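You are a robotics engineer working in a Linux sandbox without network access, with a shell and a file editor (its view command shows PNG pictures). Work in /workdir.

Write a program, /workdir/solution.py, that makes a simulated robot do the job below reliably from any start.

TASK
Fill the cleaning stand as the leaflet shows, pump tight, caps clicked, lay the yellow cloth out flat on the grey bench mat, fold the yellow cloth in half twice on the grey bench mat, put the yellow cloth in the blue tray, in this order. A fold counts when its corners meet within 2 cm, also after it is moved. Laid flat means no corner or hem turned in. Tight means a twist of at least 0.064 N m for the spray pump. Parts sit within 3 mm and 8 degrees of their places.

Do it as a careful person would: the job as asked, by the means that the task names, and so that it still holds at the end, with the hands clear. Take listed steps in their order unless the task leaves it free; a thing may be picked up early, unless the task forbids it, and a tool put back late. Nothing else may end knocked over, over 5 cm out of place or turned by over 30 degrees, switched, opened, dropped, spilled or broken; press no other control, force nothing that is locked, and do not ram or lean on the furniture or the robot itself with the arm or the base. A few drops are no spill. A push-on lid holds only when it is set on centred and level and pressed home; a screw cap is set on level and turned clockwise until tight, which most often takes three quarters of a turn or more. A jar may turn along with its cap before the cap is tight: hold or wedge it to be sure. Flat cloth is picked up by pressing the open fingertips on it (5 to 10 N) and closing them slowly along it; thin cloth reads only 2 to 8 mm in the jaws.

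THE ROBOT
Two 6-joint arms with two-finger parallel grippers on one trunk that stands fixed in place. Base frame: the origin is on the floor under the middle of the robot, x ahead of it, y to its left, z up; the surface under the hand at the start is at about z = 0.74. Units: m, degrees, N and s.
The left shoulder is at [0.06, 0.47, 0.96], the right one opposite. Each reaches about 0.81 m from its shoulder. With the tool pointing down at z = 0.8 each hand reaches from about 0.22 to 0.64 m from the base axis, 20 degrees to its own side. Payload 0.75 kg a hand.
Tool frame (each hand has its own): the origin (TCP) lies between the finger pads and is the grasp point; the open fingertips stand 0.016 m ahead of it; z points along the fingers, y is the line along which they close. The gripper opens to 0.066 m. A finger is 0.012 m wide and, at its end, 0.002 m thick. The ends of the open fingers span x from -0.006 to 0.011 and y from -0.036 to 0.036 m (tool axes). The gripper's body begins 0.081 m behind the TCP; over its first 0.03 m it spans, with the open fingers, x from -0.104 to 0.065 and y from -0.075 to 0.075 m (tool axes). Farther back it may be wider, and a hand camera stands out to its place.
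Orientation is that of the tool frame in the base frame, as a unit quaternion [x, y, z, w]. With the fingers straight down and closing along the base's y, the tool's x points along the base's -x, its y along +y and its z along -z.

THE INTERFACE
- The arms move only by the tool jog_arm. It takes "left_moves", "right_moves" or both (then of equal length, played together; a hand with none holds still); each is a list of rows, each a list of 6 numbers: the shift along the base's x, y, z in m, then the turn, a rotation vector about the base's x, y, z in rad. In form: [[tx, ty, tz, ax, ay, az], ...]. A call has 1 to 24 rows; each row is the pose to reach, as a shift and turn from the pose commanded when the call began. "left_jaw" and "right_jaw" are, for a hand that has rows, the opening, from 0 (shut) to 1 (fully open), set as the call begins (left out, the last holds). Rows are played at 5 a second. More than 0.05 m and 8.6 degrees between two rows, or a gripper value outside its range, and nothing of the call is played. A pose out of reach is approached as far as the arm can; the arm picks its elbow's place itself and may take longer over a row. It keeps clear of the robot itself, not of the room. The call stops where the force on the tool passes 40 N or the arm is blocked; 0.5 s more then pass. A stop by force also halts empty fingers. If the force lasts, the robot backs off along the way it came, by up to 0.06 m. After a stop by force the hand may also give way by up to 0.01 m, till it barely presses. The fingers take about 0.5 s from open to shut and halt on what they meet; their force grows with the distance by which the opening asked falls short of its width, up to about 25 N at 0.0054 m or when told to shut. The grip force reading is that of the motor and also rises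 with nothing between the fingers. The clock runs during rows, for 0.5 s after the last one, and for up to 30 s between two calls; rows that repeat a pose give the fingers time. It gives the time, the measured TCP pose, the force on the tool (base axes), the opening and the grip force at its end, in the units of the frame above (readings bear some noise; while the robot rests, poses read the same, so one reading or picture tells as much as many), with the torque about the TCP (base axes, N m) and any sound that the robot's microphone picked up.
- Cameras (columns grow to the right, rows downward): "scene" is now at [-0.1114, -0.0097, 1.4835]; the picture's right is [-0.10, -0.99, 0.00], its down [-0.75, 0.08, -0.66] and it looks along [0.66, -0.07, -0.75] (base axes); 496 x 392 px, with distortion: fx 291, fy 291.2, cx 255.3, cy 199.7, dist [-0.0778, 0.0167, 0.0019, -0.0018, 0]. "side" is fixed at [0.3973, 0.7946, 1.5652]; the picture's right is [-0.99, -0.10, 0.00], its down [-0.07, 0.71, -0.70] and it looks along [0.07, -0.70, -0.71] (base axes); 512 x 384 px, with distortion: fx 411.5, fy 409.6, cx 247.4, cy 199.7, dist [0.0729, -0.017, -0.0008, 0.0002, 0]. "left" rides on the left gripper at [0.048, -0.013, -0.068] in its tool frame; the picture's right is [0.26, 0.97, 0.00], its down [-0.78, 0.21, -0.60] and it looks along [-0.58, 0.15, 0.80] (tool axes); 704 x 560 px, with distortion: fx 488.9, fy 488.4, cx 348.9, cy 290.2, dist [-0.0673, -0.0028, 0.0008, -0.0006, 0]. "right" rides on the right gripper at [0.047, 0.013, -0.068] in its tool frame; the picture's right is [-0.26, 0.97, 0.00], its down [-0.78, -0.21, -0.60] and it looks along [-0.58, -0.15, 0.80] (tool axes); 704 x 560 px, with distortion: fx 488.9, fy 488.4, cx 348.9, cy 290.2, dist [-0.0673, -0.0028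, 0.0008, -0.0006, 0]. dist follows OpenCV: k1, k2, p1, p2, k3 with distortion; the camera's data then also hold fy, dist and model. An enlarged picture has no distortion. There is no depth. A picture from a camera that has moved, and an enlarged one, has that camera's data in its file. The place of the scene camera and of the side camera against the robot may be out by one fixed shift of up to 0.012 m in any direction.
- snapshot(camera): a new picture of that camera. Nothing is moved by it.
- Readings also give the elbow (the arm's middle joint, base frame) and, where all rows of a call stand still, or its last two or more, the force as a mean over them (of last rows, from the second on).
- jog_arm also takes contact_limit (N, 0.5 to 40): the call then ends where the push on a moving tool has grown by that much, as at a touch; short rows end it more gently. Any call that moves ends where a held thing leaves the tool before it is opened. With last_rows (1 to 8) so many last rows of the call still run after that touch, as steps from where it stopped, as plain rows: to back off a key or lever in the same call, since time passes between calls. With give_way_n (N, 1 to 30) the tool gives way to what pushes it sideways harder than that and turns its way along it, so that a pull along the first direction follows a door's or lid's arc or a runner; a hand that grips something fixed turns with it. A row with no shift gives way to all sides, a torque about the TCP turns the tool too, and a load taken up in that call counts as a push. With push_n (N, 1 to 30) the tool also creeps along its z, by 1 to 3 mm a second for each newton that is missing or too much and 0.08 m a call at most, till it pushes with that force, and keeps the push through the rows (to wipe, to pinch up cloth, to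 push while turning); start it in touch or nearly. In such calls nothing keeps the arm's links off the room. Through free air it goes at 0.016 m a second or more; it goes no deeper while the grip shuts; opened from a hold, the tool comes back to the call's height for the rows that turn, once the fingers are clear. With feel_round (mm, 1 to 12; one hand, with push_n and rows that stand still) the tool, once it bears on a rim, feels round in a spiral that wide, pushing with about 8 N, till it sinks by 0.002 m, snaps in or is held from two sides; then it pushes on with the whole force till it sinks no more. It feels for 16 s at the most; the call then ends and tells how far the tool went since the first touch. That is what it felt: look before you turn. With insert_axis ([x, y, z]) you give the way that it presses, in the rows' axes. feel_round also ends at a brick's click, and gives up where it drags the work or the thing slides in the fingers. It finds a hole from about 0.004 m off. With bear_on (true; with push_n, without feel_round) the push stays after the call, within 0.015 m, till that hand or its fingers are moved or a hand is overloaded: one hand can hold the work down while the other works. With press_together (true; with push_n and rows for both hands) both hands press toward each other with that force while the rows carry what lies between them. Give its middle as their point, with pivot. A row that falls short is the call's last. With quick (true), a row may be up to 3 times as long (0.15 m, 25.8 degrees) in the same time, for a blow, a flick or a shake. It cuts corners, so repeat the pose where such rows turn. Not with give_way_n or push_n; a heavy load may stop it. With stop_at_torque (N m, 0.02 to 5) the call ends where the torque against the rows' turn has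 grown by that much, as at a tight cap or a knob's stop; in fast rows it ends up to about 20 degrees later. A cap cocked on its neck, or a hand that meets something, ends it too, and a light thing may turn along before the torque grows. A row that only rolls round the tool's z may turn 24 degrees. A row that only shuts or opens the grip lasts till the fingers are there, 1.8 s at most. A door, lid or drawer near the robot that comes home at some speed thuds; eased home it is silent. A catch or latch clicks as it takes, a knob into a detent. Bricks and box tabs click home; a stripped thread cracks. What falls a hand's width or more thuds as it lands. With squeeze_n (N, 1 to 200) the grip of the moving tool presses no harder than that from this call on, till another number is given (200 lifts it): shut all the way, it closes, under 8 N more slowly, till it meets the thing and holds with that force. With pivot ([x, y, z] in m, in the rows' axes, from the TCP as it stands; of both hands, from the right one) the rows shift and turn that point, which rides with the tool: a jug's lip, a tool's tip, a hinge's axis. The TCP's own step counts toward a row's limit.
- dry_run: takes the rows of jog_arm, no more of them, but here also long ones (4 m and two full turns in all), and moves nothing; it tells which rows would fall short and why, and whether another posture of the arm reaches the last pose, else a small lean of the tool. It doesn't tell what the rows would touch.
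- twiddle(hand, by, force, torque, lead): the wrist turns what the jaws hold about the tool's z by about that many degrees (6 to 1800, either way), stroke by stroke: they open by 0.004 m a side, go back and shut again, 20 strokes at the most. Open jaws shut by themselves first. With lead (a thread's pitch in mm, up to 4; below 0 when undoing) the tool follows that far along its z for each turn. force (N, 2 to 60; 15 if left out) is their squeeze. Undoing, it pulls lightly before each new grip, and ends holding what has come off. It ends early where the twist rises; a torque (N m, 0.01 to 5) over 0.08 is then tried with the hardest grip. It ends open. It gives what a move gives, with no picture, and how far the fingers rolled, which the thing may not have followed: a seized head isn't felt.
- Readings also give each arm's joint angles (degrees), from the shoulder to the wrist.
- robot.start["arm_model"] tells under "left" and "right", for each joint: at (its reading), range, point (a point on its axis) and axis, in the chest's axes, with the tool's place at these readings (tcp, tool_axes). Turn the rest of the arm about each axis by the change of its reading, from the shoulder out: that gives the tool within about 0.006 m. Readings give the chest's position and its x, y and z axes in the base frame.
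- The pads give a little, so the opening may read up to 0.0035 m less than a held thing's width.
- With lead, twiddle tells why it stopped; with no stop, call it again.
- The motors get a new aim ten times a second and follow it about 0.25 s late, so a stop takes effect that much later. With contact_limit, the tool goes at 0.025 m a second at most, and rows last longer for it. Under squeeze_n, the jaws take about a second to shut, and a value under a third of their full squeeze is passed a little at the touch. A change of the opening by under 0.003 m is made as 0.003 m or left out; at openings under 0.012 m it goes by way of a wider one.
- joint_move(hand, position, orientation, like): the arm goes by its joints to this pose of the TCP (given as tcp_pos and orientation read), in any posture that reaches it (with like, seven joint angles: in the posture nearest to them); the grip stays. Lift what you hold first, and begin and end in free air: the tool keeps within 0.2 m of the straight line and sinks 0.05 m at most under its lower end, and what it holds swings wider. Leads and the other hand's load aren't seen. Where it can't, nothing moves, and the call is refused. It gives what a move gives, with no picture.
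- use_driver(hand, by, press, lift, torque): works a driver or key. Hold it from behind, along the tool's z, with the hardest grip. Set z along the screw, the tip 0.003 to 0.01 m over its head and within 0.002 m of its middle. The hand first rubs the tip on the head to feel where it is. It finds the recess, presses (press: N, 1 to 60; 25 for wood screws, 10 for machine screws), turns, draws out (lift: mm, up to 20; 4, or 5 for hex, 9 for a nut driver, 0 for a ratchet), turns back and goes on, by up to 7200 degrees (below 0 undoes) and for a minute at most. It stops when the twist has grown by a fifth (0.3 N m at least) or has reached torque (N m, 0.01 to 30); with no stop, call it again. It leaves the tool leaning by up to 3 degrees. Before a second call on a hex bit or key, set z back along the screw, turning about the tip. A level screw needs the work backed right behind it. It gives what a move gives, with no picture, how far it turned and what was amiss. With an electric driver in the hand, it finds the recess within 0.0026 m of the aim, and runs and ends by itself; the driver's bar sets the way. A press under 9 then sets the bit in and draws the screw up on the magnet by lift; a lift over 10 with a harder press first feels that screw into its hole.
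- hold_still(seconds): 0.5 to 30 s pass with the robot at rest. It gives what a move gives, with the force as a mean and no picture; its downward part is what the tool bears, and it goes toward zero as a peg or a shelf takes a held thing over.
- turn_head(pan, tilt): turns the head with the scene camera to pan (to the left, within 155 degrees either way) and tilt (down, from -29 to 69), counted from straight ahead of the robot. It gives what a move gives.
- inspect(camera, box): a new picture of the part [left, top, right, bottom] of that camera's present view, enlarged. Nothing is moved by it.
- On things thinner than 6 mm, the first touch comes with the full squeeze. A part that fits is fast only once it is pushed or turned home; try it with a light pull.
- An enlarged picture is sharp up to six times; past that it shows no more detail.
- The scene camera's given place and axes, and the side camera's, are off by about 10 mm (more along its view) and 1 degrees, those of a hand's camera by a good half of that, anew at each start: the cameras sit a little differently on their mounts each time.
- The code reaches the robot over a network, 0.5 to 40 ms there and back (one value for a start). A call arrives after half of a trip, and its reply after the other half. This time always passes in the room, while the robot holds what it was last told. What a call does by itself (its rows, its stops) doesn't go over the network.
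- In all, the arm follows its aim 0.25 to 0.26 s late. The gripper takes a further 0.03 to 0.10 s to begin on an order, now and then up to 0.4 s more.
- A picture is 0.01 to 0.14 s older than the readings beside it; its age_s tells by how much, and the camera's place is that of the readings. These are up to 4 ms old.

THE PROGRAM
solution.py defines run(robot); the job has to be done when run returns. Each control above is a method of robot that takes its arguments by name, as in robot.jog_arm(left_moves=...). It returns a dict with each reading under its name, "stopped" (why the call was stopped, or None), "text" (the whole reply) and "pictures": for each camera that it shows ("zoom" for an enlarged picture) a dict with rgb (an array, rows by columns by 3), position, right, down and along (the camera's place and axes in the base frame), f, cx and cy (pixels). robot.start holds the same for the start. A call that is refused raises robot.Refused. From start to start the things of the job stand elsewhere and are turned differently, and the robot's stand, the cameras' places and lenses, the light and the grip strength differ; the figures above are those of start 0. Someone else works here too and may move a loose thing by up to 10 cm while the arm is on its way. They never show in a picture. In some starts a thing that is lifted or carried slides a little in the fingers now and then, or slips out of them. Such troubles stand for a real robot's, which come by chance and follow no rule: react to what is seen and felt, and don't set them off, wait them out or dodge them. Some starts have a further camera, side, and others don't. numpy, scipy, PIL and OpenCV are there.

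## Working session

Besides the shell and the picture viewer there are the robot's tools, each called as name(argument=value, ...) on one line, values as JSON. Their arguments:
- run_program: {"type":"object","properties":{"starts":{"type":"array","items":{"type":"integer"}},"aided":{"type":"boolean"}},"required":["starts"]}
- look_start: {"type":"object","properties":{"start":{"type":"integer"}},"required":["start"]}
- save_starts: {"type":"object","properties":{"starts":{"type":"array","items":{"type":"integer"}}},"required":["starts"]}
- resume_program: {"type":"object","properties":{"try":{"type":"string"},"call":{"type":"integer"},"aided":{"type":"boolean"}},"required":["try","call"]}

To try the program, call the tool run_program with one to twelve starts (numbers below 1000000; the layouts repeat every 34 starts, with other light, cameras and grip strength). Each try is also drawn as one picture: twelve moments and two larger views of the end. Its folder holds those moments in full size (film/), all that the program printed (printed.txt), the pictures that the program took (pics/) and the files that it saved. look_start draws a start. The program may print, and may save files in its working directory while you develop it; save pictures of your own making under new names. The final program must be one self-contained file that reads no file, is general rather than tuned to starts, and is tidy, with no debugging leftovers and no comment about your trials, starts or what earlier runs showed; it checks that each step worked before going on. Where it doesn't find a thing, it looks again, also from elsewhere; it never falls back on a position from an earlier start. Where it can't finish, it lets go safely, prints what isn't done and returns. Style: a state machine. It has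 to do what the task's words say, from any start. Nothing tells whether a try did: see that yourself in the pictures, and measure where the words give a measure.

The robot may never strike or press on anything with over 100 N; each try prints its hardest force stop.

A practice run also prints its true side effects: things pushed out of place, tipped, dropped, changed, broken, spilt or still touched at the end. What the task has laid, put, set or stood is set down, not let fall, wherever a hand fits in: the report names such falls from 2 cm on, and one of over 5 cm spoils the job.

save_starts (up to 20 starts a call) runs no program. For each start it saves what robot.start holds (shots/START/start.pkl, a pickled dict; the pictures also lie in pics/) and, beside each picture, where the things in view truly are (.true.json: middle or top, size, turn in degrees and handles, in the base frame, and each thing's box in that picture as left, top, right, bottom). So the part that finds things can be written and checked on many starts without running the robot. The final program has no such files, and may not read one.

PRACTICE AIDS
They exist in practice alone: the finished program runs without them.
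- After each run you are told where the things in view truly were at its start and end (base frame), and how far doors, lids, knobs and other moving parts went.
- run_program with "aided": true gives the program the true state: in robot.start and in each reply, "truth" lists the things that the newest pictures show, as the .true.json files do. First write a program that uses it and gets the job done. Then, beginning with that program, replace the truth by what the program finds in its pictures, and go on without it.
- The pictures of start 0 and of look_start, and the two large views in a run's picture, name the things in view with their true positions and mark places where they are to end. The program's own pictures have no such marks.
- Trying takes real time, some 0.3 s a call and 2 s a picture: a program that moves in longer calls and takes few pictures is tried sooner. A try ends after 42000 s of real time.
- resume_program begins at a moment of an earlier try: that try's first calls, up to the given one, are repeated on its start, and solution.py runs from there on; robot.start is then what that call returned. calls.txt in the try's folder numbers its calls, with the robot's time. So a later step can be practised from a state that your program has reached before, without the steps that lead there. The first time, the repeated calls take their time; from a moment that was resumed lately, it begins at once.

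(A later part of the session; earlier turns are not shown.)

View /tmp/m1.png

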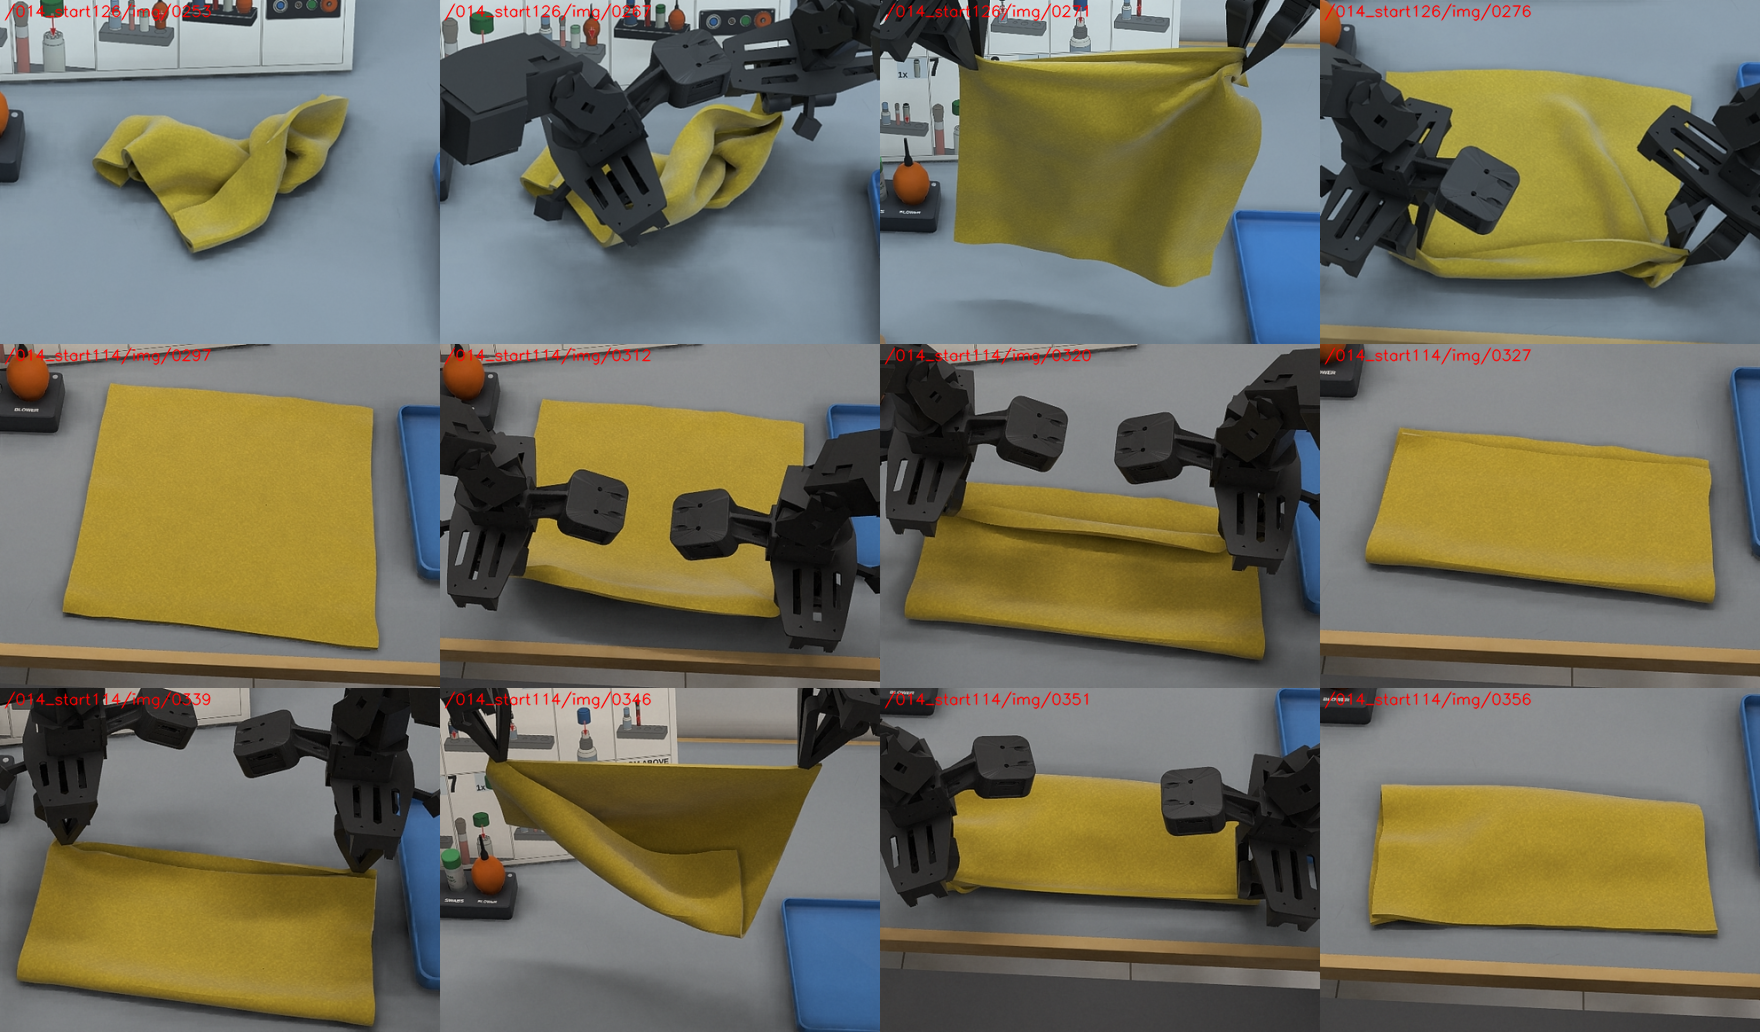

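```bash
cd /workdir/dev; cat t_plan.py | head -40; cat > t_f2.py <<'EOF'
"""two-hand second fold: feasibility"""
from t_plan import *
np.set_printoptions(precision=2,suppress=True,linewidth=200)
sol.note=lambda *a:None
class FakeCell:
    class calibration:
        offsets=staticmethod(lambda h:np.zeros(6))
def tilt(P): return '%d/%d'%(round(bearing(-P.R[:,0])/DEG),round(angle_between(P.R[:,2],-UP)/DEG))
def gap(poses,w):
    l,r=(arm_skin(h,poses[h],w) for h in HANDS); return cKDTree(l).query(r)[0].min()*1e3
for s in (map(int,sys.argv[1:]) if len(sys.argv)>1 else range(34)):
    b,tr=layout(s); t0=time.time(); b.cell=FakeCell
    for n in MOUNTS: b.things[n].pose=seat_of(n,b.things[MOUNTS[n][0]])
    F=Folder(b); pl=F.work_place(); out='%2d t %.2f %.2f pl %.3f %+.3f '%(s,*tr[:2],pl[0],pl[1]); X,Y=AHEAD,LEFT
    q=np.array([pl+Y*0.15+X*0.035,pl-Y*0.15+X*0.035,pl-Y*0.15+X*0.185,pl+Y*0.15+X*0.185])
    for f in (3,1):
        for e in (0,1):
            try:
                c,_,_,p=F.plan_fold(np.roll(q,-f,0),{'left':(e,BESIDE),'right':(1-e,BESIDE)},2)
                out+=' |%d%d c%.0f '%(f,e,c)+' '.join(tilt(x.tool) for x in p.values())+' g%.0f'%gap({h:x.tool for h,x in p.items()},0.043)
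            except Trouble as t: out+=' |%d%d %s'%(f,e,str(t)[4:14])
    print(out,'%.1fs'%(time.time()-t0),flush=True)
EOF
python3 t_f2.py
```

```text
"""plan the whole stand phase on all layouts, from the true places"""
from dv import *
from tab import truth
import time,sys
np.set_printoptions(precision=0,suppress=True,linewidth=200)
def layout(s):
    T=truth(s); b=Bench(None)
    tr=np.array(T['blue tray']['centre']) if 'blue tray' in T else np.array(T['grey bench mat']['top'])-[0.15,0.31,0]; tr[2]=TABLE
    b.things['stand']=Thing(FIXTURES['stand'][0],Pose(tr+[0.097,0.577,0],rot_z(-np.pi/2))); b.things['tray']=Thing(FIXTURES['tray'][0],Pose(tr,np.eye(3)))
    L=T.get('leaflet',dict(centre=tr+[0.28,0.5,0],yaw=-90)); yaw=(L['yaw']+90)*DEG; R=rot_z(yaw)@rot_y(-70*DEG)
    b.things['leaflet']=Thing(LEAFLET,Pose(at_height(L['centre'],0.8725)-0.048*heading(yaw),R))
    B=T['drilled block']; b.things['block']=Thing(FIXTURES['block'][0],Pose(at_height(B['centre'],TABLE),rot_z(B['yaw']*DEG)))
    b.things['post']=Thing(POST,Pose(at_height(2*np.array(B['centre'])-T['dust brush']['centre'],TABLE),np.eye(3)))
    for n,P in PARTS.items():
        t=T[n]
        if n=='spray pump':
            p=Pose([0,0,TABLE],rot_z(t['yaw']*DEG))*P.rests[0].pose; p=p.shifted((t['centre']-p.world(UP*0.044))*[1,1,0])
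        else: p=Pose(at_height(t['centre'],t['foot_top_z'][0]),np.eye(3))
        b.things[n]=Thing(P.shape,p)
    d=CELLS-tr; b.mat=(d[...,0]>-0.187)&(d[...,1]>-0.13)&(d[...,1]<0.755)
    m=np.zeros(b.mat.shape,np.uint8); C=np.array(T['yellow cloth']['corners']+T['yellow cloth']['own_corners'])
    cv2.fillConvexPoly(m,cv2.convexHull(np.rint((C[:,:2]-CELLS[0,0,:2])/CELL)[:,::-1].astype(np.int32)),1)
    b.heap=np.minimum(0.006*m+ndimage.distance_transform_edt(m)*CELL,0.055); return b,tr
if __name__=='__main__':
  for s in (map(int,sys.argv[1:]) if len(sys.argv)>1 else range(34)):
    b,tr=layout(s); F=Fitter(b); out='%2d %.2f '%(s,tr[1]); t0=time.time(); cur=dict(PARKED)
    for name in MOUNTS:
        out+='| '
        for k in range(3):
            try: t,d=F.plan(name)
            except Trouble as e: out+='FAIL '; d=True; break
            out+='%s%d/%d:%d '%(t.hand[0].upper(),round(angle_between(t.pick.tool.R[:,2],-UP)/DEG),round(angle_between(t.place.tool.R[:,2],-UP)/DEG),t.cost)
            try:
                F.planner.route(t.hand,cur[t.hand],t.pick.tool*HOVER,t.grip.opening(t.pick.gap))
                F.planner.route(t.hand,t.pick.tool.shifted(UP*0.03),t.place.tool.shifted(UP*(0.025+entry_of(name)*d)),t.grip.width,t.grip)
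            except Trouble as e: out+='NOROUTE '
            cur=dict(PARKED); cur[t.hand]=t.place.tool*HOVER
            b.things[name].pose=t.place.tool*t.grip.held
            if d: break
        b.things[name].pose=seat_of(name,b.things[MOUNTS[name][0]])
 0 t 0.49 -0.33 pl 0.326 -0.042  |30 c116 0/9 24/46 g73 |31 cloth is o |10 cloth is o |11 cloth is o 0.3s
 1 t 0.45 -0.28 pl 0.278 +0.008  |30 cloth is o |31 cloth is o |10 c122 -36/36 0/9 g55 |11 cloth is o 0.3s
 2 t 0.45 -0.43 pl 0.278 -0.152  |30 cloth is o |31 cloth is o |10 cloth is o |11 cloth is o 0.9s
 3 t 0.45 -0.38 pl 0.278 -0.092  |30 c90 0/9 5/31 g40 |31 cloth is o |10 cloth is o |11 cloth is o 0.5s
 4 t 0.45 -0.38 pl 0.278 -0.092  |30 c90 0/9 5/31 g40 |31 cloth is o |10 cloth is o |11 cloth is o 0.5s
 5 t 0.45 -0.33 pl 0.278 -0.012  |30 c129 -1/11 36/36 g63 |31 cloth is o |10 cloth is o |11 cloth is o 0.3s
 6 t 0.40 -0.33 pl 0.263 -0.052  |30 c95 -1/11 20/31 g53 |31 cloth is o |10 cloth is o |11 cloth is o 0.5s
 7 t 0.45 -0.43 pl 0.278 -0.142  |30 left hand  |31 cloth is o |10 cloth is o |11 cloth is o 0.7s
 8 t 0.40 -0.43 pl 0.263 -0.122  |30 c109 -1/11 4/27 g41 |31 cloth is o |10 cloth is o |11 cloth is o 0.7s
 9 t 0.45 -0.38 pl 0.278 -0.092  |30 c90 0/9 5/31 g40 |31 cloth is o |10 cloth is o |11 cloth is o 0.5s
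10 t 0.45 -0.48 pl 0.268 -0.192  |30 cloth is o |31 left hand  |10 cloth is o |11 cloth is o 0.8s
11 t 0.45 -0.48 pl 0.278 -0.192  |30 cloth is o |31 cloth is o |10 cloth is o |11 cloth is o 0.8s
12 t 0.45 -0.28 pl 0.278 +0.008  |30 cloth is o |31 cloth is o |10 c122 -36/36 0/9 g55 |11 cloth is o 0.3s
13 t 0.45 -0.38 pl 0.278 -0.092  |30 c90 0/9 5/31 g40 |31 cloth is o |10 cloth is o |11 cloth is o 0.4s
14 t 0.45 -0.38 pl 0.278 -0.092  |30 c90 0/9 5/31 g40 |31 cloth is o |10 cloth is o |11 cloth is o 0.4s
15 t 0.45 -0.38 pl 0.278 -0.092  |30 c90 0/9 5/31 g40 |31 cloth is o |10 cloth is o |11 cloth is o 0.4s
16 t 0.49 -0.38 pl 0.326 -0.092  |30 c118 1/11 9/46 g53 |31 cloth is o |10 cloth is o |11 cloth is o 0.4s
17 t 0.45 -0.38 pl 0.278 -0.092  |30 c90 0/9 5/31 g40 |31 cloth is o |10 cloth is o |11 cloth is o 0.4s
18 t 0.40 -0.43 pl 0.263 -0.152  |30 cloth is o |31 cloth is o |10 cloth is o |11 cloth is o 0.9s
19 t 0.45 -0.38 pl 0.278 -0.092  |30 c90 0/9 5/31 g40 |31 cloth is o |10 cloth is o |11 cloth is o 0.4s
20 t 0.45 -0.38 pl 0.278 -0.092  |30 c90 0/9 5/31 g40 |31 cloth is o |10 cloth is o |11 cloth is o 0.4s
21 t 0.45 -0.28 pl 0.278 +0.008  |30 cloth is o |31 cloth is o |10 c122 -36/36 0/9 g55 |11 cloth is o 0.3s
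22 t 0.45 -0.48 pl 0.278 -0.192  |30 cloth is o |31 cloth is o |10 cloth is o |11 cloth is o 0.8s
23 t 0.45 -0.28 pl 0.278 +0.008  |30 cloth is o |31 cloth is o |10 c122 -36/36 0/9 g55 |11 cloth is o 0.3s
24 t 0.49 -0.33 pl 0.326 -0.040  |30 c123 0/9 24/46 g73 |31 cloth is o |10 cloth is o |11 cloth is o 0.3s
25 t 0.45 -0.53 pl 0.278 -0.242  |30 cloth is o |31 left hand  |10 cloth is o |11 cloth is o 0.4s
26 t 0.45 -0.38 pl 0.278 -0.092  |30 c90 0/9 5/31 g40 |31 cloth is o |10 cloth is o |11 cloth is o 0.5s
27 t 0.45 -0.33 pl 0.278 -0.042  |30 c94 0/9 21/36 g60 |31 cloth is o |10 cloth is o |11 cloth is o 0.3s
28 t 0.45 -0.38 pl 0.268 -0.092  |30 c104 -2/14 4/27 g41 |31 cloth is o |10 cloth is o |11 cloth is o 0.5s
29 t 0.44 -0.48 pl 0.278 -0.190  |30 cloth is o |31 cloth is o |10 cloth is o |11 cloth is o 0.9s
30 t 0.49 -0.38 pl 0.326 -0.092  |30 c118 1/11 9/46 g53 |31 cloth is o |10 cloth is o |11 cloth is o 0.5s
31 t 0.44 -0.38 pl 0.278 -0.090  |30 c93 -1/11 4/27 g41 |31 cloth is o |10 cloth is o |11 cloth is o 0.5s
32 t 0.49 -0.38 pl 0.326 -0.092  |30 c118 1/11 9/46 g53 |31 cloth is o |10 cloth is o |11 cloth is o 0.5s
33 t 0.45 -0.28 pl 0.278 +0.008  |30 cloth is o |31 cloth is o |10 c122 -36/36 0/9 g55 |11 cloth is o 0.3s
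```

```bash
cd /workdir/dev; cat > t_f2.py <<'EOF'
"""two-hand second fold: best gap over strip direction and place (no obstacles)"""
from t_plan import *
np.set_printoptions(precision=2,suppress=True,linewidth=200)
sol.note=lambda *a:None
class FakeCell:
    class calibration:
        offsets=staticmethod(lambda h:np.zeros(6))
def gap(poses,w):
    l,r=(arm_skin(h,poses[h],w) for h in HANDS); return cKDTree(l).query(r)[0].min()*1e3
b,tr=layout(3); b.cell=FakeCell; b.things={'leaflet':b.things['leaflet']}; b.things['leaflet'].pose.p[0]+=1; F=Folder(b)
def best(centre,th):
    inward=heading(th); along=np.cross(inward,UP); hem=centre-inward*0.15; res=None
    P={'left':Pinch(hem-along*0.059,inward,0.035,2),'right':Pinch(hem+along*0.059,inward,0.035,2)}
    W={}
    for h,p in P.items():
        W[h]=[]
        for skew in (-15,0,15):
          for flip in (-90,90):
            for tilt in range(-30,41,10):
                t=p.tool_at(th+(skew+flip)*DEG,tilt*DEG)
                if within_reach(h,t,20*DEG) and within_reach(h,t.shifted(UP*0.07),20*DEG) and b.arm_room(h,t,0.043,['cloth'])>0.001: W[h].append((abs(tilt)+abs(skew),t,cKDTree(arm_skin(h,t,0.043)),tilt,skew,flip))
    C=sorted(itertools.product(W['left'],W['right']),key=lambda c:max(c[0][0],c[1][0])+0.2*(c[0][0]+c[1][0]))
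    for l,r in C:
        if l[2].query(r[2].data,distance_upper_bound=0.06)[0].min()<0.055: continue
        try: e={h:F.held_at(h,P[h].spot+inward*0.16+UP*0.02,w[1].R) for h,w in (('left',l),('right',r))}
        except Trouble: continue
        if gap(e,0.03)>50: return '%3d,%3d/%2d'%(l[3],r[3],max(angle_between(e[h].R[:,2],-UP) for h in e)/DEG)+' *'[bool(l[4] or r[4])]
    return '     -     '
for th in (0,-30,-45,-60,-75,-90):
    x0=0.275+abs(np.cos(th*DEG))*0.15+abs(np.sin(th*DEG))*0.075
    for dx in (0,0.045):
        print(th,'x %.3f'%(x0+dx),'|'.join(best(np.array([x0+dx,y,TABLE]),th*DEG) for y in np.arange(0.1,-0.26,-0.05)),flush=True)
EOF
python3 t_f2.py
```

```text
0 x 0.425 -30,-10/31 |-20,-20/21 |-20,-20/21 |-20,-20/21 |-30,-10/31 |-30,-10/31 |-20,-20/41 |     -     
0 x 0.470 -20,-20/21 |-20,-20/21 |-20,-20/21 |-20,-20/21 |-20,-20/21 |-20,-20/33 |     -     |     -     
-30 x 0.442 -30, 20/31*|-30, 20/31*|-30,-10/31 |-30, 20/33*|-30, 20/42*|     -     |     -     |     -     
-30 x 0.487 -10,-30/31 |-10,-30/31 |-10,-30/31 |-10,-30/27 |-30, 20/47 |     -     |     -     |     -     
-45 x 0.434      -     |     -     | 40,  0/44 | 40,  0/40 | 40,  0/45*|     -     |     -     |     -     
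-45 x 0.479   0, 40/40 |-20,-20/23 |-20,-20/28 |-30,-10/41 |-20,-20/46 |     -     |     -     |     -     
-60 x 0.415      -     |     -     |     -     |     -     | 40,  0/49*|     -     |     -     |     -     
-60 x 0.460      -     |-10,-30/31*|-30, 30/32 |-30, 30/42 |-20, 30/50 |     -     |     -     |     -     
-75 x 0.386      -     |     -     |     -     |     -     |     -     |     -     |     -     |     -     
-75 x 0.431      -     |     -     |-20, 30/31*|-20, 30/38 |-20, 30/47*|     -     |     -     |     -     
-90 x 0.350      -     |     -     |     -     |     -     |     -     |     -     |     -     |     -     
-90 x 0.395      -     |     -     |     -     |-20, 30/34*|     -     |     -     |     -     |     -     
```

```bash
cd /workdir; python3 dev/mont.py /tmp/m1.png 6 300 runs/014_start108/img/04{23,24,25,27,28,29}.png runs/014_start124/img/04{80,81,82,84,85,87}.png runs/014_start116/img/04{06,07,09,10}.png runs/014_start107/img/0{313,475}.png
```

```text
(no output)
```

View /tmp/m1.png

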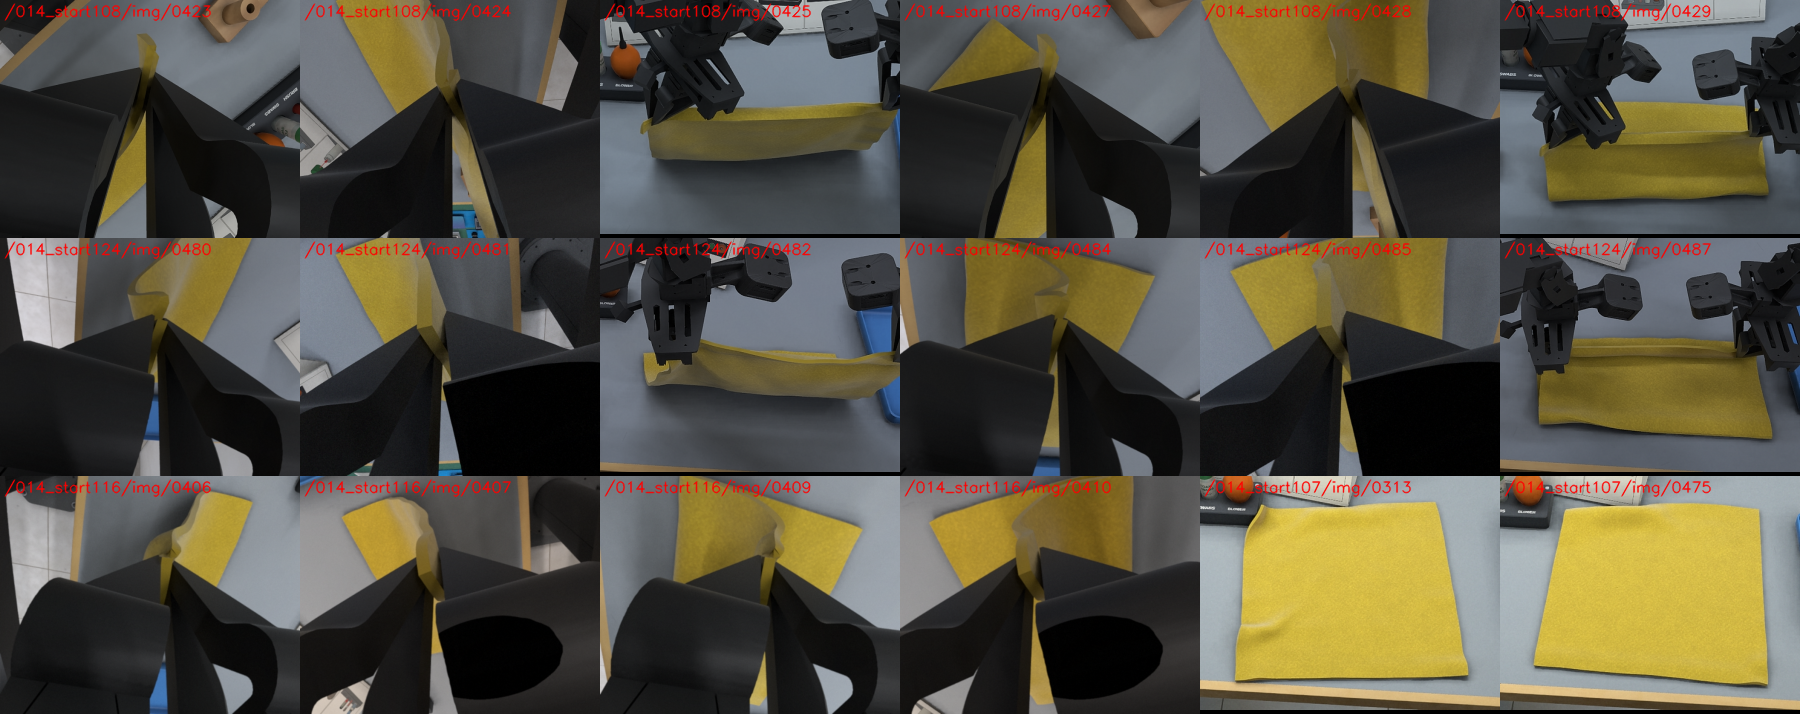

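```bash
cd /workdir; cp -r parts parts_014
python3 - <<'EOF'
import re
p='/workdir/parts/p85_cloth.py'; s=open(p).read()
def rep(a,b,cnt=1):
    global s
    assert s.count(a)>=1,a
    s=s.replace(a,b) if cnt==0 else s.replace(a,b,cnt)
rep("PEEK = Pose([0.05, 0, -0.09], np.eye(3))","PEEK = Pose([0.028, 0, -0.09], np.eye(3))")
rep("ARMS_GAP = 0.035\n","ARMS_GAPS = (0.055, 0.036)\n")
rep("""        self.tool, self.yaw, self.pinned = None, 0.0, None
""","""        self.tool, self.yaw, self.pinned = None, 0.0, None
        self.flap, self.beside = bite, 0.0
""")
a=s.index("    def keep_apart("); b=s.index("    def held_at(")
s=s[:a]+'''    def arms_gap(self, poses, width):
        """How far the arms keep from each other, truly or as the robot reckons it from its readings."""
        if len(poses) < 2:
            return np.inf
        read = {hand: forward(hand, inverse(hand, poses[hand]) - self.cell.calibration.offsets(hand)) for hand in HANDS}
        return min(gap_between(*(arm_skin(hand, both[hand], width) for hand in HANDS)) for both in (poses, read))

    def ways_to(self, hand, pinch, most_skew, end):
        """Costs, yaws and tool poses for a pinch, the plainest first; end is a place and a turn for the wrist to get to."""
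        ways = [(abs(tilt) + abs(skew) * 45 / max(most_skew, 45), bearing(pinch.inward) + (skew + flip) * DEG, tilt * DEG)
                for skew in range(-most_skew, most_skew + 1, 15) for flip in (-90, 90) for tilt in range(-30, 46, 5)]
        for cost, yaw, tilt in sorted(ways):
            tool = pinch.tool_at(yaw, tilt)
            if all(within_reach(hand, pose, 20 * DEG) for pose in (tool, tool * PEEK)):
                first = inverse(hand, tool)[5]
                last = inverse(hand, Pose(end[0], tool_down(yaw + end[1])))[5] if end else first
                if not end or abs(last) < 150 * DEG and abs(last - first) < np.pi:
                    room = self.bench.arm_room(hand, tool, pinch.opening, ["cloth"])
                    if room > 0.001 and self.bench.arm_room(hand, tool * PEEK, JAW_SPAN, ["cloth"]) > 0.008:
                        yield cost + posture_cost(hand, tool) + abs(last) / DEG / 10 + 15 * (room < 0.005), yaw, tool

    def plan_pinches(self, pinches, most_skew, ends=None):
        """Give the pinches the best tool poses that go together; returns what they cost."""
        ways = [[(*way, arm_skin(hand, way[2], pinch.opening)) for way in itertools.islice(
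            self.ways_to(hand, pinch, most_skew, ends and ends[hand]), 8 if len(pinches) == 1 else 60)]
            for hand, pinch in pinches.items()]
        best = np.inf, None
        for choice in sorted(itertools.product(*ways), key=lambda choice: sum(way[0] for way in choice)):
            cost = sum(way[0] for way in choice)
            if cost < best[0] and (len(choice) == 1 or gap_between(choice[0][3], choice[1][3]) > LEAST_GAP):
                gap = min(self.arms_gap({hand: way[2] * back for hand, way in zip(pinches, choice)}, width)
                          for back, width in ((UNTURNED, 0.045), (PEEK, JAW_SPAN)))
                cost += 1.5 * max(GOOD_GAP - gap, 0) / MM
                best = (cost, choice) if gap > LEAST_GAP and cost < best[0] else best
        if not best[1]:
            raise Trouble("the cloth is out of reach")
        for pinch, way in zip(pinches.values(), best[1]):
            pinch.yaw, pinch.tool = way[1:3]
        return best[0]

'''+s[b:]
rep("ARMS_GAPS = (0.055, 0.036)\n","LEAST_GAP, GOOD_GAP = 0.036, 0.06  # between the two arms\n")
rep('''class Pinch:
''','''def gap_between(points, others):
    return min(cKDTree(points).query(others, distance_upper_bound=GOOD_GAP)[0].min(), GOOD_GAP)


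def patch(corner, first, second):
    """Points all over the parallelogram that two sides span from a corner."""
    shares = np.linspace(0, 1, 16)
    return (corner + shares[:, None, None] * first + shares[:, None] * second).reshape(-1, 3)


class Pinch:
''')
rep('''            if (within_reach(hand, pose, 22 * DEG) and 16 * DEG < inverse(hand, pose)[4] < 116 * DEG
                    and self.bench''','''            roll, pitch = inverse(hand, pose)[3:5]
            if (within_reach(hand, pose, 22 * DEG) and abs(roll) < 70 * DEG and 23 * DEG < pitch < 116 * DEG
                    and self.bench''')
rep('''    def posed(self''','''    def shifted_hold(self, hand, shift):
        """The tool with its fingertips shifted from where they are, or as near to that as the arm gets."""
        tip = self.tip(hand).shifted(shift)
        try:
            return self.held_at(hand, tip.p, tip.R)
        except Trouble:
            return pulled_in(hand, tip * TIP.inverse())

    def posed(self''')
rep("            if self.keep_apart(poses, 0.01):","            if self.arms_gap(poses, 0.02) > LEAST_GAP:")
a=s.index("        tips = {hand: self.tip(hand) for hand in hands}\n        self.sweep([{hand: self.held_at(hand, tip.p + shift"); b=s.index("# ---------------------------------------------------------------- spreading")
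s=s[:a]+'''        self.sweep([{hand: self.shifted_hold(hand, outward + UP * rise) for hand in hands} for rise in (0.008, 0.07)], 0.02)

    def put_down(self):
        """Lower whatever is held of the cloth, and let go of it."""
        hands, self.holding = [hand for hand in self.holding if self.cell.arms[hand].width > 0.0008], []
        if hands:
            self.sweep([{hand: self.shifted_hold(hand, UP * (TABLE + 0.03 - self.tip(hand).p[2])) for hand in hands}])
            self.holding = hands
            self.let_go()


'''+s[b:]
a=s.index("    def work_place("); b=s.index("    def choices(")
s=s[:a]+'''    def near_edge(self):
        """How near to the robot the cloth may lie on the mat."""
        return max(self.bench.mat_point(0.008, 0)[0], PLATFORM_EDGE[0] + 0.085)

    def crowding(self, points):
        """How much the things crowd a cloth that covers these points."""
        return sum(max(0, 1 - thing.distance(points + UP * 0.01).min() / 0.04) ** 2 for thing in self.bench.others())

    def work_place(self):
        """The middle of the near hem, for a cloth that lies clear of the things and near to both hands."""
        square = patch(-LEFT * CLOTH_SIDE / 2, AHEAD * CLOTH_SIDE, LEFT * CLOTH_SIDE)
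        near, tray = self.near_edge(), self.bench.things["tray"].pose.p
        places = [np.array([near + x, tray[1] + y, TABLE]) for x in (0, 0.01) for y in np.arange(0.24, 0.42, 0.005)]
        return min(places, key=lambda place: self.crowding(square + place) + abs(place[1]) - place[0])

'''+s[b:]
rep("(gap + (0.22 - gap) * share) / 2","(gap + (0.19 - gap) * share) / 2")
rep("for half in np.arange(0.117, CLOTH_SIDE / 2 + 0.005, 0.007):","for half in np.arange(0.103, CLOTH_SIDE / 2 + 0.005, 0.007):")
rep("if lags[-1] > min(min(lags) + 0.004, 0.009):","if lags[-1] > min(min(lags) + 0.003, 0.006):")
a=s.index("FOLD_LIFT, FOLD_SLIDE"); b=s.index("    def sight_corner(")
s=s[:a]+'''FLAP_LOSS = {1: 0.003, 2: 0.003}  # by how much the hem lands short of where it was pinched, for so many layers
STACK_BITE = 0.052


class Folder(Spreader):
    """Folds the flat cloth corner to corner, and lays the folded cloth in the tray."""

    def __init__(self, bench):
        super().__init__(bench)
        self.open_sides = [-LEFT, AHEAD]

    def near_pinches(self, quad, layers, ends=None):
        """Pinches for both hands by the corners of the quad's near side."""
        along = unit(quad[1] - quad[0])
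        pinches = {hand: Pinch(corner + along * SIDE[hand] * BESIDE, np.cross(UP, along), BITE, layers)
                   for hand, corner in zip(HANDS, quad)}
        self.plan_pinches(pinches, 15, ends)
        return pinches

    def strip_places(self):
        """The corners of strips that the first fold may leave, pointing ahead, the handiest first."""
        places, near = [], self.near_edge()
        for y, skew in itertools.product(np.arange(-0.15, 0.05, 0.01), np.arange(-24, 1, 6) * DEG):
            ahead, left = heading(skew) * CLOTH_SIDE, heading(skew + np.pi / 2) * CLOTH_SIDE / 2
            corner = np.array([near + left[0] / 2, y, TABLE]) - left / 2
            cost = self.crowding(patch(corner - 0.25 * left, ahead, 1.3 * left)) + 4 * abs(y + 0.06) + 0.8 * abs(skew)
            places.append((cost, corner + np.array([left, 0 * left, ahead, ahead + left])))
        return [quad for _, quad in sorted(places, key=lambda place: place[0])]

    def plan_first_fold(self, quad):
        """Pinches on the near hem, the way on which the far half is then laid down sideways, and where it ends."""
        for strip in self.strip_places()[:12]:
            ends, along = strip[1:3], unit(strip[2] - strip[1])
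            turning, left = wrap(bearing(along) - bearing(quad[1] - quad[0])), np.cross(UP, along)
            with suppress(Trouble):
                self.near_pinches(strip, 2)
                pinches = self.near_pinches(quad, 1, {hand: (end, turning) for hand, end in zip(HANDS, ends)})
                spots = np.array([pinch.spot for pinch in pinches.values()])
                half, above = (spots[0] - spots[1]) / 2, ends.mean(0) - left * 0.045
                rise = [spots.mean(0) + AHEAD * x + UP * z for x, z in ((0.04, 0.13), (0.11, HANGING + 0.03))]
                stations = [(middle, 0) for middle in rise]
                stations += [(at_height(rise[1] + (above - rise[1]) * share, TABLE + HANGING + 0.045), share)
                             for share in (1 / 3, 2 / 3, 1)]
                stations += [(ends.mean(0) + left * back + UP * z, 1) for back, z in (
                    (-0.045, HANGING + 0.002), (-0.017, HANGING - 0.01), (0.045, HANGING - 0.04), (0.16, 0.115))]
                return pinches, [self.posed(pinches, {hand: middle + rot_z(turning * share) @ half * SIDE[hand] * 0.99
                                                      for hand in HANDS}, turning * share) for middle, share in stations], ends
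        raise Trouble("there is no room to fold the cloth")

    def plan_second_fold(self, quad):
        """Pinches on the strip's near end, the way on which they draw it a little nearer, and where its far end then is."""
        pinches = self.near_pinches(quad, 2)
        spots, ahead = np.mean([pinch.spot for pinch in pinches.values()], 0), unit(quad[2:].mean(0) - quad[:2].mean(0))
        shift = ahead * min(0.01, 0.31 - spots[0])
        self.posed(pinches, {hand: pinch.spot + shift + ahead * 0.19 + UP * 0.02 for hand, pinch in pinches.items()}, upright=False)
        lifted = self.posed(pinches, {hand: pinch.spot + shift + UP * 0.09 for hand, pinch in pinches.items()}, upright=False)
        return pinches, [lifted], quad[[3, 2]] + shift - ahead * 0.07

'''+s[b:]
a=s.index("    def sight_ends("); b=s.index("    def stow(")
s=s[:a]+'''    def sight_ends(self, guesses, way, reach, layers):
        """Where the ends of the side that lies on the table are, as far as the head's or the hands' cameras see them."""
        along = unit(guesses[1] - guesses[0])
        inwards, found = [unit(along * side - way) for side in (1, -1)], [None, None]
        for cameras in (["scene"], HANDS):
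            if any(place is None for place in found):
                outlines = [Outline(self.cell.view(camera, *((guesses, 0.08) if camera == "scene" else ())), layers)
                            for camera in cameras]
                found = [corner_near(outlines, guess, inward, reach) if place is None else place
                         for place, guess, inward in zip(found, guesses, inwards)]
                note("  ends", cameras, [f if f is None else (f - g)[:2] * 1e3 for f, g in zip(found, guesses)])
                probe("ends", found)
        shifts = [place - guess for place, guess in zip(found, guesses) if place is not None]
        return np.array(found) if len(shifts) == 2 else guesses + sum(shifts)

    def take_corners(self, quad, pinches):
        """Take the near side, and note how far from its corners each hand holds it."""
        along, inward = unit(quad[1] - quad[0]), pinches["left"].inward
        corners = [self.sight_corner(hand, near, pinches[hand], corner, unit(inward + along * SIDE[hand]))
                   for (hand, near), corner in zip(self.peek(pinches).items(), quad)]
        self.take(pinches)
        for pinch, corner in zip(pinches.values(), corners):
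            pinch.flap, pinch.beside = (pinch.pinned - corner) @ inward, (pinch.pinned - corner) @ along
        note("  flaps", {h: (p.flap * 1e3, p.beside * 1e3, self.cell.arms[h].width * 1e3) for h, p in pinches.items()})

    def fold(self, quad, pinches, waypoints, ends):
        """Take the near side along the waypoints, then lay its corners on those of the opposite side."""
        layers = pinches["left"].layers
        sense = -1 if layers == 1 else 1

        def short_of(back, z):
            """Tool poses that far short of where the held corners would come to lie on the ends."""
            tips = {hand: end + along * pinch.beside - way * (pinch.flap - FLAP_LOSS[layers] + back)
                    for (hand, pinch), end in zip(pinches.items(), ends)}
            return self.posed(pinches, {hand: at_height(tip, TABLE + z) for hand, tip in tips.items()},
                              wrap(bearing(along) - bearing(quad[1] - quad[0])), upright=layers == 1)

        note("  FOLD", layers, ends, {h: (bearing(-p.tool.R[:, 0]) / DEG, angle_between(p.tool.R[:, 2], -UP) / DEG) for h, p in pinches.items()})
        self.take_corners(quad, pinches)
        self.sweep(waypoints[:-4], 0.025)
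        self.sweep(waypoints[-4:], 0.015)
        landing = [(0.06, 0.08), (0.012, 0.02 + 2 * layers * LAYER), (0, 0.009 + 2 * layers * LAYER)]
        for reach, stations in ((0.06, [(0.125, 0.115)]), (0.025, landing)):
            way = np.cross(UP, unit(ends[1] - ends[0])) * sense
            ends = self.sight_ends(ends, way, reach, layers)
            along = unit(ends[1] - ends[0])
            way = np.cross(UP, along) * sense
            self.sweep([short_of(*station) for station in stations], 0.013)
        probe("folded")
        self.let_go(way * 0.015)
        self.open_sides[layers - 1] = way

'''+s[b:]
rep('''        arms = self.cell.arms
        paths = {hand: [arms[hand].pose] for hand in waypoints[0]}''','''        if not waypoints:
            return
        arms = self.cell.arms
        paths = {hand: [arms[hand].pose] for hand in waypoints[0]}''')
open(p,'w').write(s)

p='/workdir/parts/p90_job.py'; s=open(p).read()
rep("    wide, deep = sides[::2], sides[1::2]\n","    short, long = sides[::2], sides[1::2]\n")
rep("wide.min() > 0.27 and wide.max() < 0.325 and deep.min() > 0.12 and deep.max() < 0.175","long.min() > 0.27 and long.max() < 0.325 and short.min() > 0.12 and short.max() < 0.175")
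rep('''        self.folds_made = self.cloth_done
        (self.folder.fold_first if self.folds_made == 1 else self.folder.fold_second)(self.outline)
        return self.judge_cloth
''','''        """Make the next fold; a cloth that lies where it cannot be folded is laid out anew."""
        folder, quad = self.folder, self.outline.quad()
        try:
            plan = (folder.plan_first_fold if self.cloth_done == 1 else folder.plan_second_fold)(quad)
        except Trouble as trouble:
            note("  no plan", trouble)
            return self.spread
        self.folds_made = self.cloth_done
        folder.fold(quad, *plan)
        return self.judge_cloth
''')
open(p,'w').write(s)

p='/workdir/parts/p40_arm.py'; s=open(p).read()
rep('''        self.call("joint_move", hand=hand, position=commanded.p.tolist(),
''','''        self.call("joint_move", hand=hand, position=commanded.p.tolist(), like=readings_of(hand, aim).tolist(),
''')
open(p,'w').write(s)
p='/workdir/parts/p10_kin.py'; s=open(p).read()
rep('''def read_joints(''','''def readings_of(hand, q):
    """The joint angles as the robot counts them."""
    side = -1 if hand == "left" else 1
    return np.array([side * q[0], q[1] - ELBOW_CRANK, 0, q[2] + ELBOW_CRANK, side * q[3], q[4], side * q[5]]) / DEG


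def read_joints(''')
open(p,'w').write(s)
EOF
cat > dev/t_cplan.py <<'EOF'
"""cloth planning on all layouts from true corners"""
from t_plan import *
np.set_printoptions(precision=2,suppress=True,linewidth=200)
sol.note=lambda *a:None
class C:
    def __init__(s,p,e1,e2): s.place=at_height(p,0.743); s.edges=np.array([unit(at_height(e1,0)),unit(at_height(e2,0))]); s.inward=unit(s.edges.sum(0)); s.quality=1
class O:
    def __init__(s,q): s.q=q
    def quad(s): return s.q
class Stop(Exception): pass
class FakeCell:
    class calibration:
        offsets=staticmethod(lambda h:np.zeros(6))
def tilt(P): return '%d'%round(angle_between(P.R[:,2],-UP)/DEG)
def yt(x): return '%d/%s'%(round(bearing(-x.tool.R[:,0])/DEG),tilt(x.tool))
def stop(*a): raise Stop
for s in (map(int,sys.argv[1:]) if len(sys.argv)>1 else range(34)):
    b,tr=layout(s); T=truth(s); t0=time.time(); b.cell=FakeCell
    for n in MOUNTS: b.things[n].pose=seat_of(n,b.things[MOUNTS[n][0]])
    F=Folder(b); pl=F.work_place(); out='%2d %.2f %.2f pl %.3f %+.3f '%(s,*tr[:2],pl[0],pl[1]-tr[1])
    c=np.array(T['yellow cloth']['own_corners']); a=unit(at_height(c[2]-c[3],0)); n=np.cross(UP,a)
    c3,c2=C(c[3],a,n),C(c[2],n,-a)
    try: p,w=F.plan_hang(pl,c3,c2); out+='|h'
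    except Trouble as e: out+='|nohang '+str(e)[4:16]
    for st in (0,1):
        try: p,w=cheapest(F.plan_drag,[(h,pl,c3,st) for h in HANDS])
        except Trouble as e: out+='|nodrag%d'%st
    X,Y=AHEAD,LEFT; q=np.array([pl+Y*0.15,pl-Y*0.15,pl-Y*0.15+X*0.3,pl+Y*0.15+X*0.3])
    try:
        p,w=F.plan_hang(pl,C(q[0],-Y,X),C(q[1],X,Y))
        w=F.plan_lay(p,pl,0.135,0); out+=' lay %.2f '%((w[0]['left']*TIP).p[0]-pl[0])+tilt(w[0]['left'])
        for half in (0.103,0.152): F.level_with(p,pl,half,0,0.15,HANGING+0.055)
        for st in TRAIL: F.posed({'right':p['right']},{'right':pl+st})
    except Trouble as e: out+='|noagain '+str(e)
    try:
        p,w,e=F.plan_first_fold(q); u=unit(e[1]-e[0]); v=np.cross(UP,u)
        out+=' |f1 '+' '.join(yt(x) for x in p.values())+' y%.2f th%d max %d %d '%((e[0]+v*0.075)[1],round(bearing(u)/DEG),*[max(int(tilt(x[h])) for x in w) for h in HANDS])+'rel '+','.join(tilt(x) for x in F.posed(p,{'left':e[0]+u*0.016+v*0.032+UP*0.017,'right':e[1]-u*0.016+v*0.032+UP*0.017},wrap(bearing(u)+np.pi/2)).values())
        q=np.array([e[0]+v*0.15,e[0],e[1],e[1]+v*0.15])
        p,w,e=F.plan_second_fold(q); out+=' |f2 '+' '.join(yt(x) for x in p.values())+' g%.0f'%(F.arms_gap({h:x.tool for h,x in p.items()},0.045)*1e3)
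        q=np.array([e[0]-u*0.15,e[1]-u*0.15,e[1],e[0]]); F.peek=stop; F.open_sides=[-v,u]
        F.stow(O(q))
    except Stop: out+='|stow'
    except Trouble as e: out+=' !'+str(e)
    print(out,'%.1fs'%(time.time()-t0),flush=True)
EOF
cd dev; python3 t_cplan.py 0 1 2 3 5 6 7 8 10 11 16 18 22 24 25 27 28 29 33
```

```text
 0 0.49 -0.33 pl 0.326 +0.290 |h lay 0.34 51 |f1 -90/4 -90/4 y-0.06 th0 max 50 44 rel 17,19 |f2 -94/27 -86/27 g60|stow 4.1s
 1 0.45 -0.28 pl 0.278 +0.290 |h lay 0.34 35 |f1 -90/4 -90/4 y-0.03 th0 max 41 41 rel 12,16 |f2 -108/22 -70/31 g60|stow 3.4s
 2 0.45 -0.43 pl 0.268 +0.280 |nohang cloth is out lay 0.35 60 |f1 -90/4 -90/4 y-0.09 th0 max 53 28 rel 20,7 |f2 -94/27 -71/27 g59|stow 2.6s
 3 0.45 -0.38 pl 0.278 +0.290 |h lay 0.33 48 |f1 -90/4 -90/4 y-0.06 th0 max 44 33 rel 14,10 |f2 -94/27 -71/27 g59|stow 3.1s
 5 0.45 -0.33 pl 0.268 +0.290 |nohang cloth is out lay 0.36 44 |f1 -90/4 -90/4 y-0.09 th0 max 53 28 rel 20,7 |f2 -94/27 -71/27 g59|stow 2.6s
 6 0.40 -0.33 pl 0.263 +0.290 |h lay 0.31 32 |f1 -90/4 -90/4 y-0.06 th0 max 45 33 rel 14,10 |f2 -109/27 -71/27 g60|stow 1.8s
 7 0.45 -0.43 pl 0.278 +0.290 |nohang cloth is out lay 0.34 56 |f1 -90/4 -90/4 y-0.07 th0 max 49 32 rel 17,9 |f2 -94/27 -71/27 g59|stow 2.7s
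 8 0.40 -0.43 pl 0.263 +0.290 |nohang cloth is out lay 0.36 60 |f1 -90/4 -90/4 y-0.07 th0 max 49 32 rel 17,17 |f2 -109/27 -71/27 g60|stow 1.8s
10 0.45 -0.48 pl 0.268 +0.290 |nohang cloth is out lay 0.36 74 |f1 -90/4 -90/4 y-0.12 th0 max 64 24 rel 26,10 |f2 -94/27 -71/27 g59|stow 2.6s
11 0.45 -0.48 pl 0.278 +0.290 |nohang cloth is out lay 0.35 74 |f1 -90/4 -90/4 y-0.08 th-12 max 51 26 rel 18,9 |f2 76/14 -82/31 g58|stow 3.6s
16 0.49 -0.38 pl 0.326 +0.290 |h lay 0.34 59 |f1 -90/4 -90/4 y-0.06 th0 max 50 44 rel 17,19 |f2 -94/27 -86/27 g60|stow 4.2s
18 0.40 -0.43 pl 0.263 +0.290 |nohang cloth is out lay 0.36 60 |f1 -90/4 -90/4 y-0.08 th0 max 53 29 rel 17,7 |f2 -109/27 -71/27 g60|stow 1.7s
22 0.45 -0.48 pl 0.278 +0.290 |nohang cloth is out lay 0.34 69 |f1 -90/4 -90/4 y-0.10 th-6 max 58 25 rel 20,10 |f2 -100/27 -77/27 g59|stow 3.2s
24 0.49 -0.33 pl 0.326 +0.290 |h lay 0.34 51 |f1 -90/4 -90/4 y-0.06 th0 max 50 44 rel 17,19 |f2 -94/27 -86/27 g60|stow 4.2s
25 0.45 -0.53 pl 0.278 +0.290 |h lay 0.30 75 |f1 -91/11 -90/4 y-0.15 th-6 max 73 17 rel 35,9 |f2 -100/27 -77/27 g59|stow 3.1s
27 0.45 -0.33 pl 0.278 +0.290 |h lay 0.34 40 |f1 -90/4 -90/4 y-0.06 th0 max 44 33 rel 14,10 |f2 -94/27 -71/27 g59|stow 3.2s
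28 0.45 -0.38 pl 0.268 +0.290 |h lay 0.31 41 |f1 -90/4 -90/4 y-0.06 th0 max 44 33 rel 14,10 |f2 -94/27 -71/27 g59|stow 3.0s
29 0.44 -0.48 pl 0.278 +0.290 |nohang cloth is out lay 0.34 69 |f1 -90/4 -90/4 y-0.10 th-6 max 58 25 rel 20,10 |f2 -100/27 -77/27 g59|stow 3.2s
33 0.45 -0.28 pl 0.278 +0.290 |h lay 0.34 35 |f1 -90/4 -90/4 y-0.03 th0 max 41 41 rel 12,16 |f2 -108/22 -70/31 g60|stow 3.4s
```

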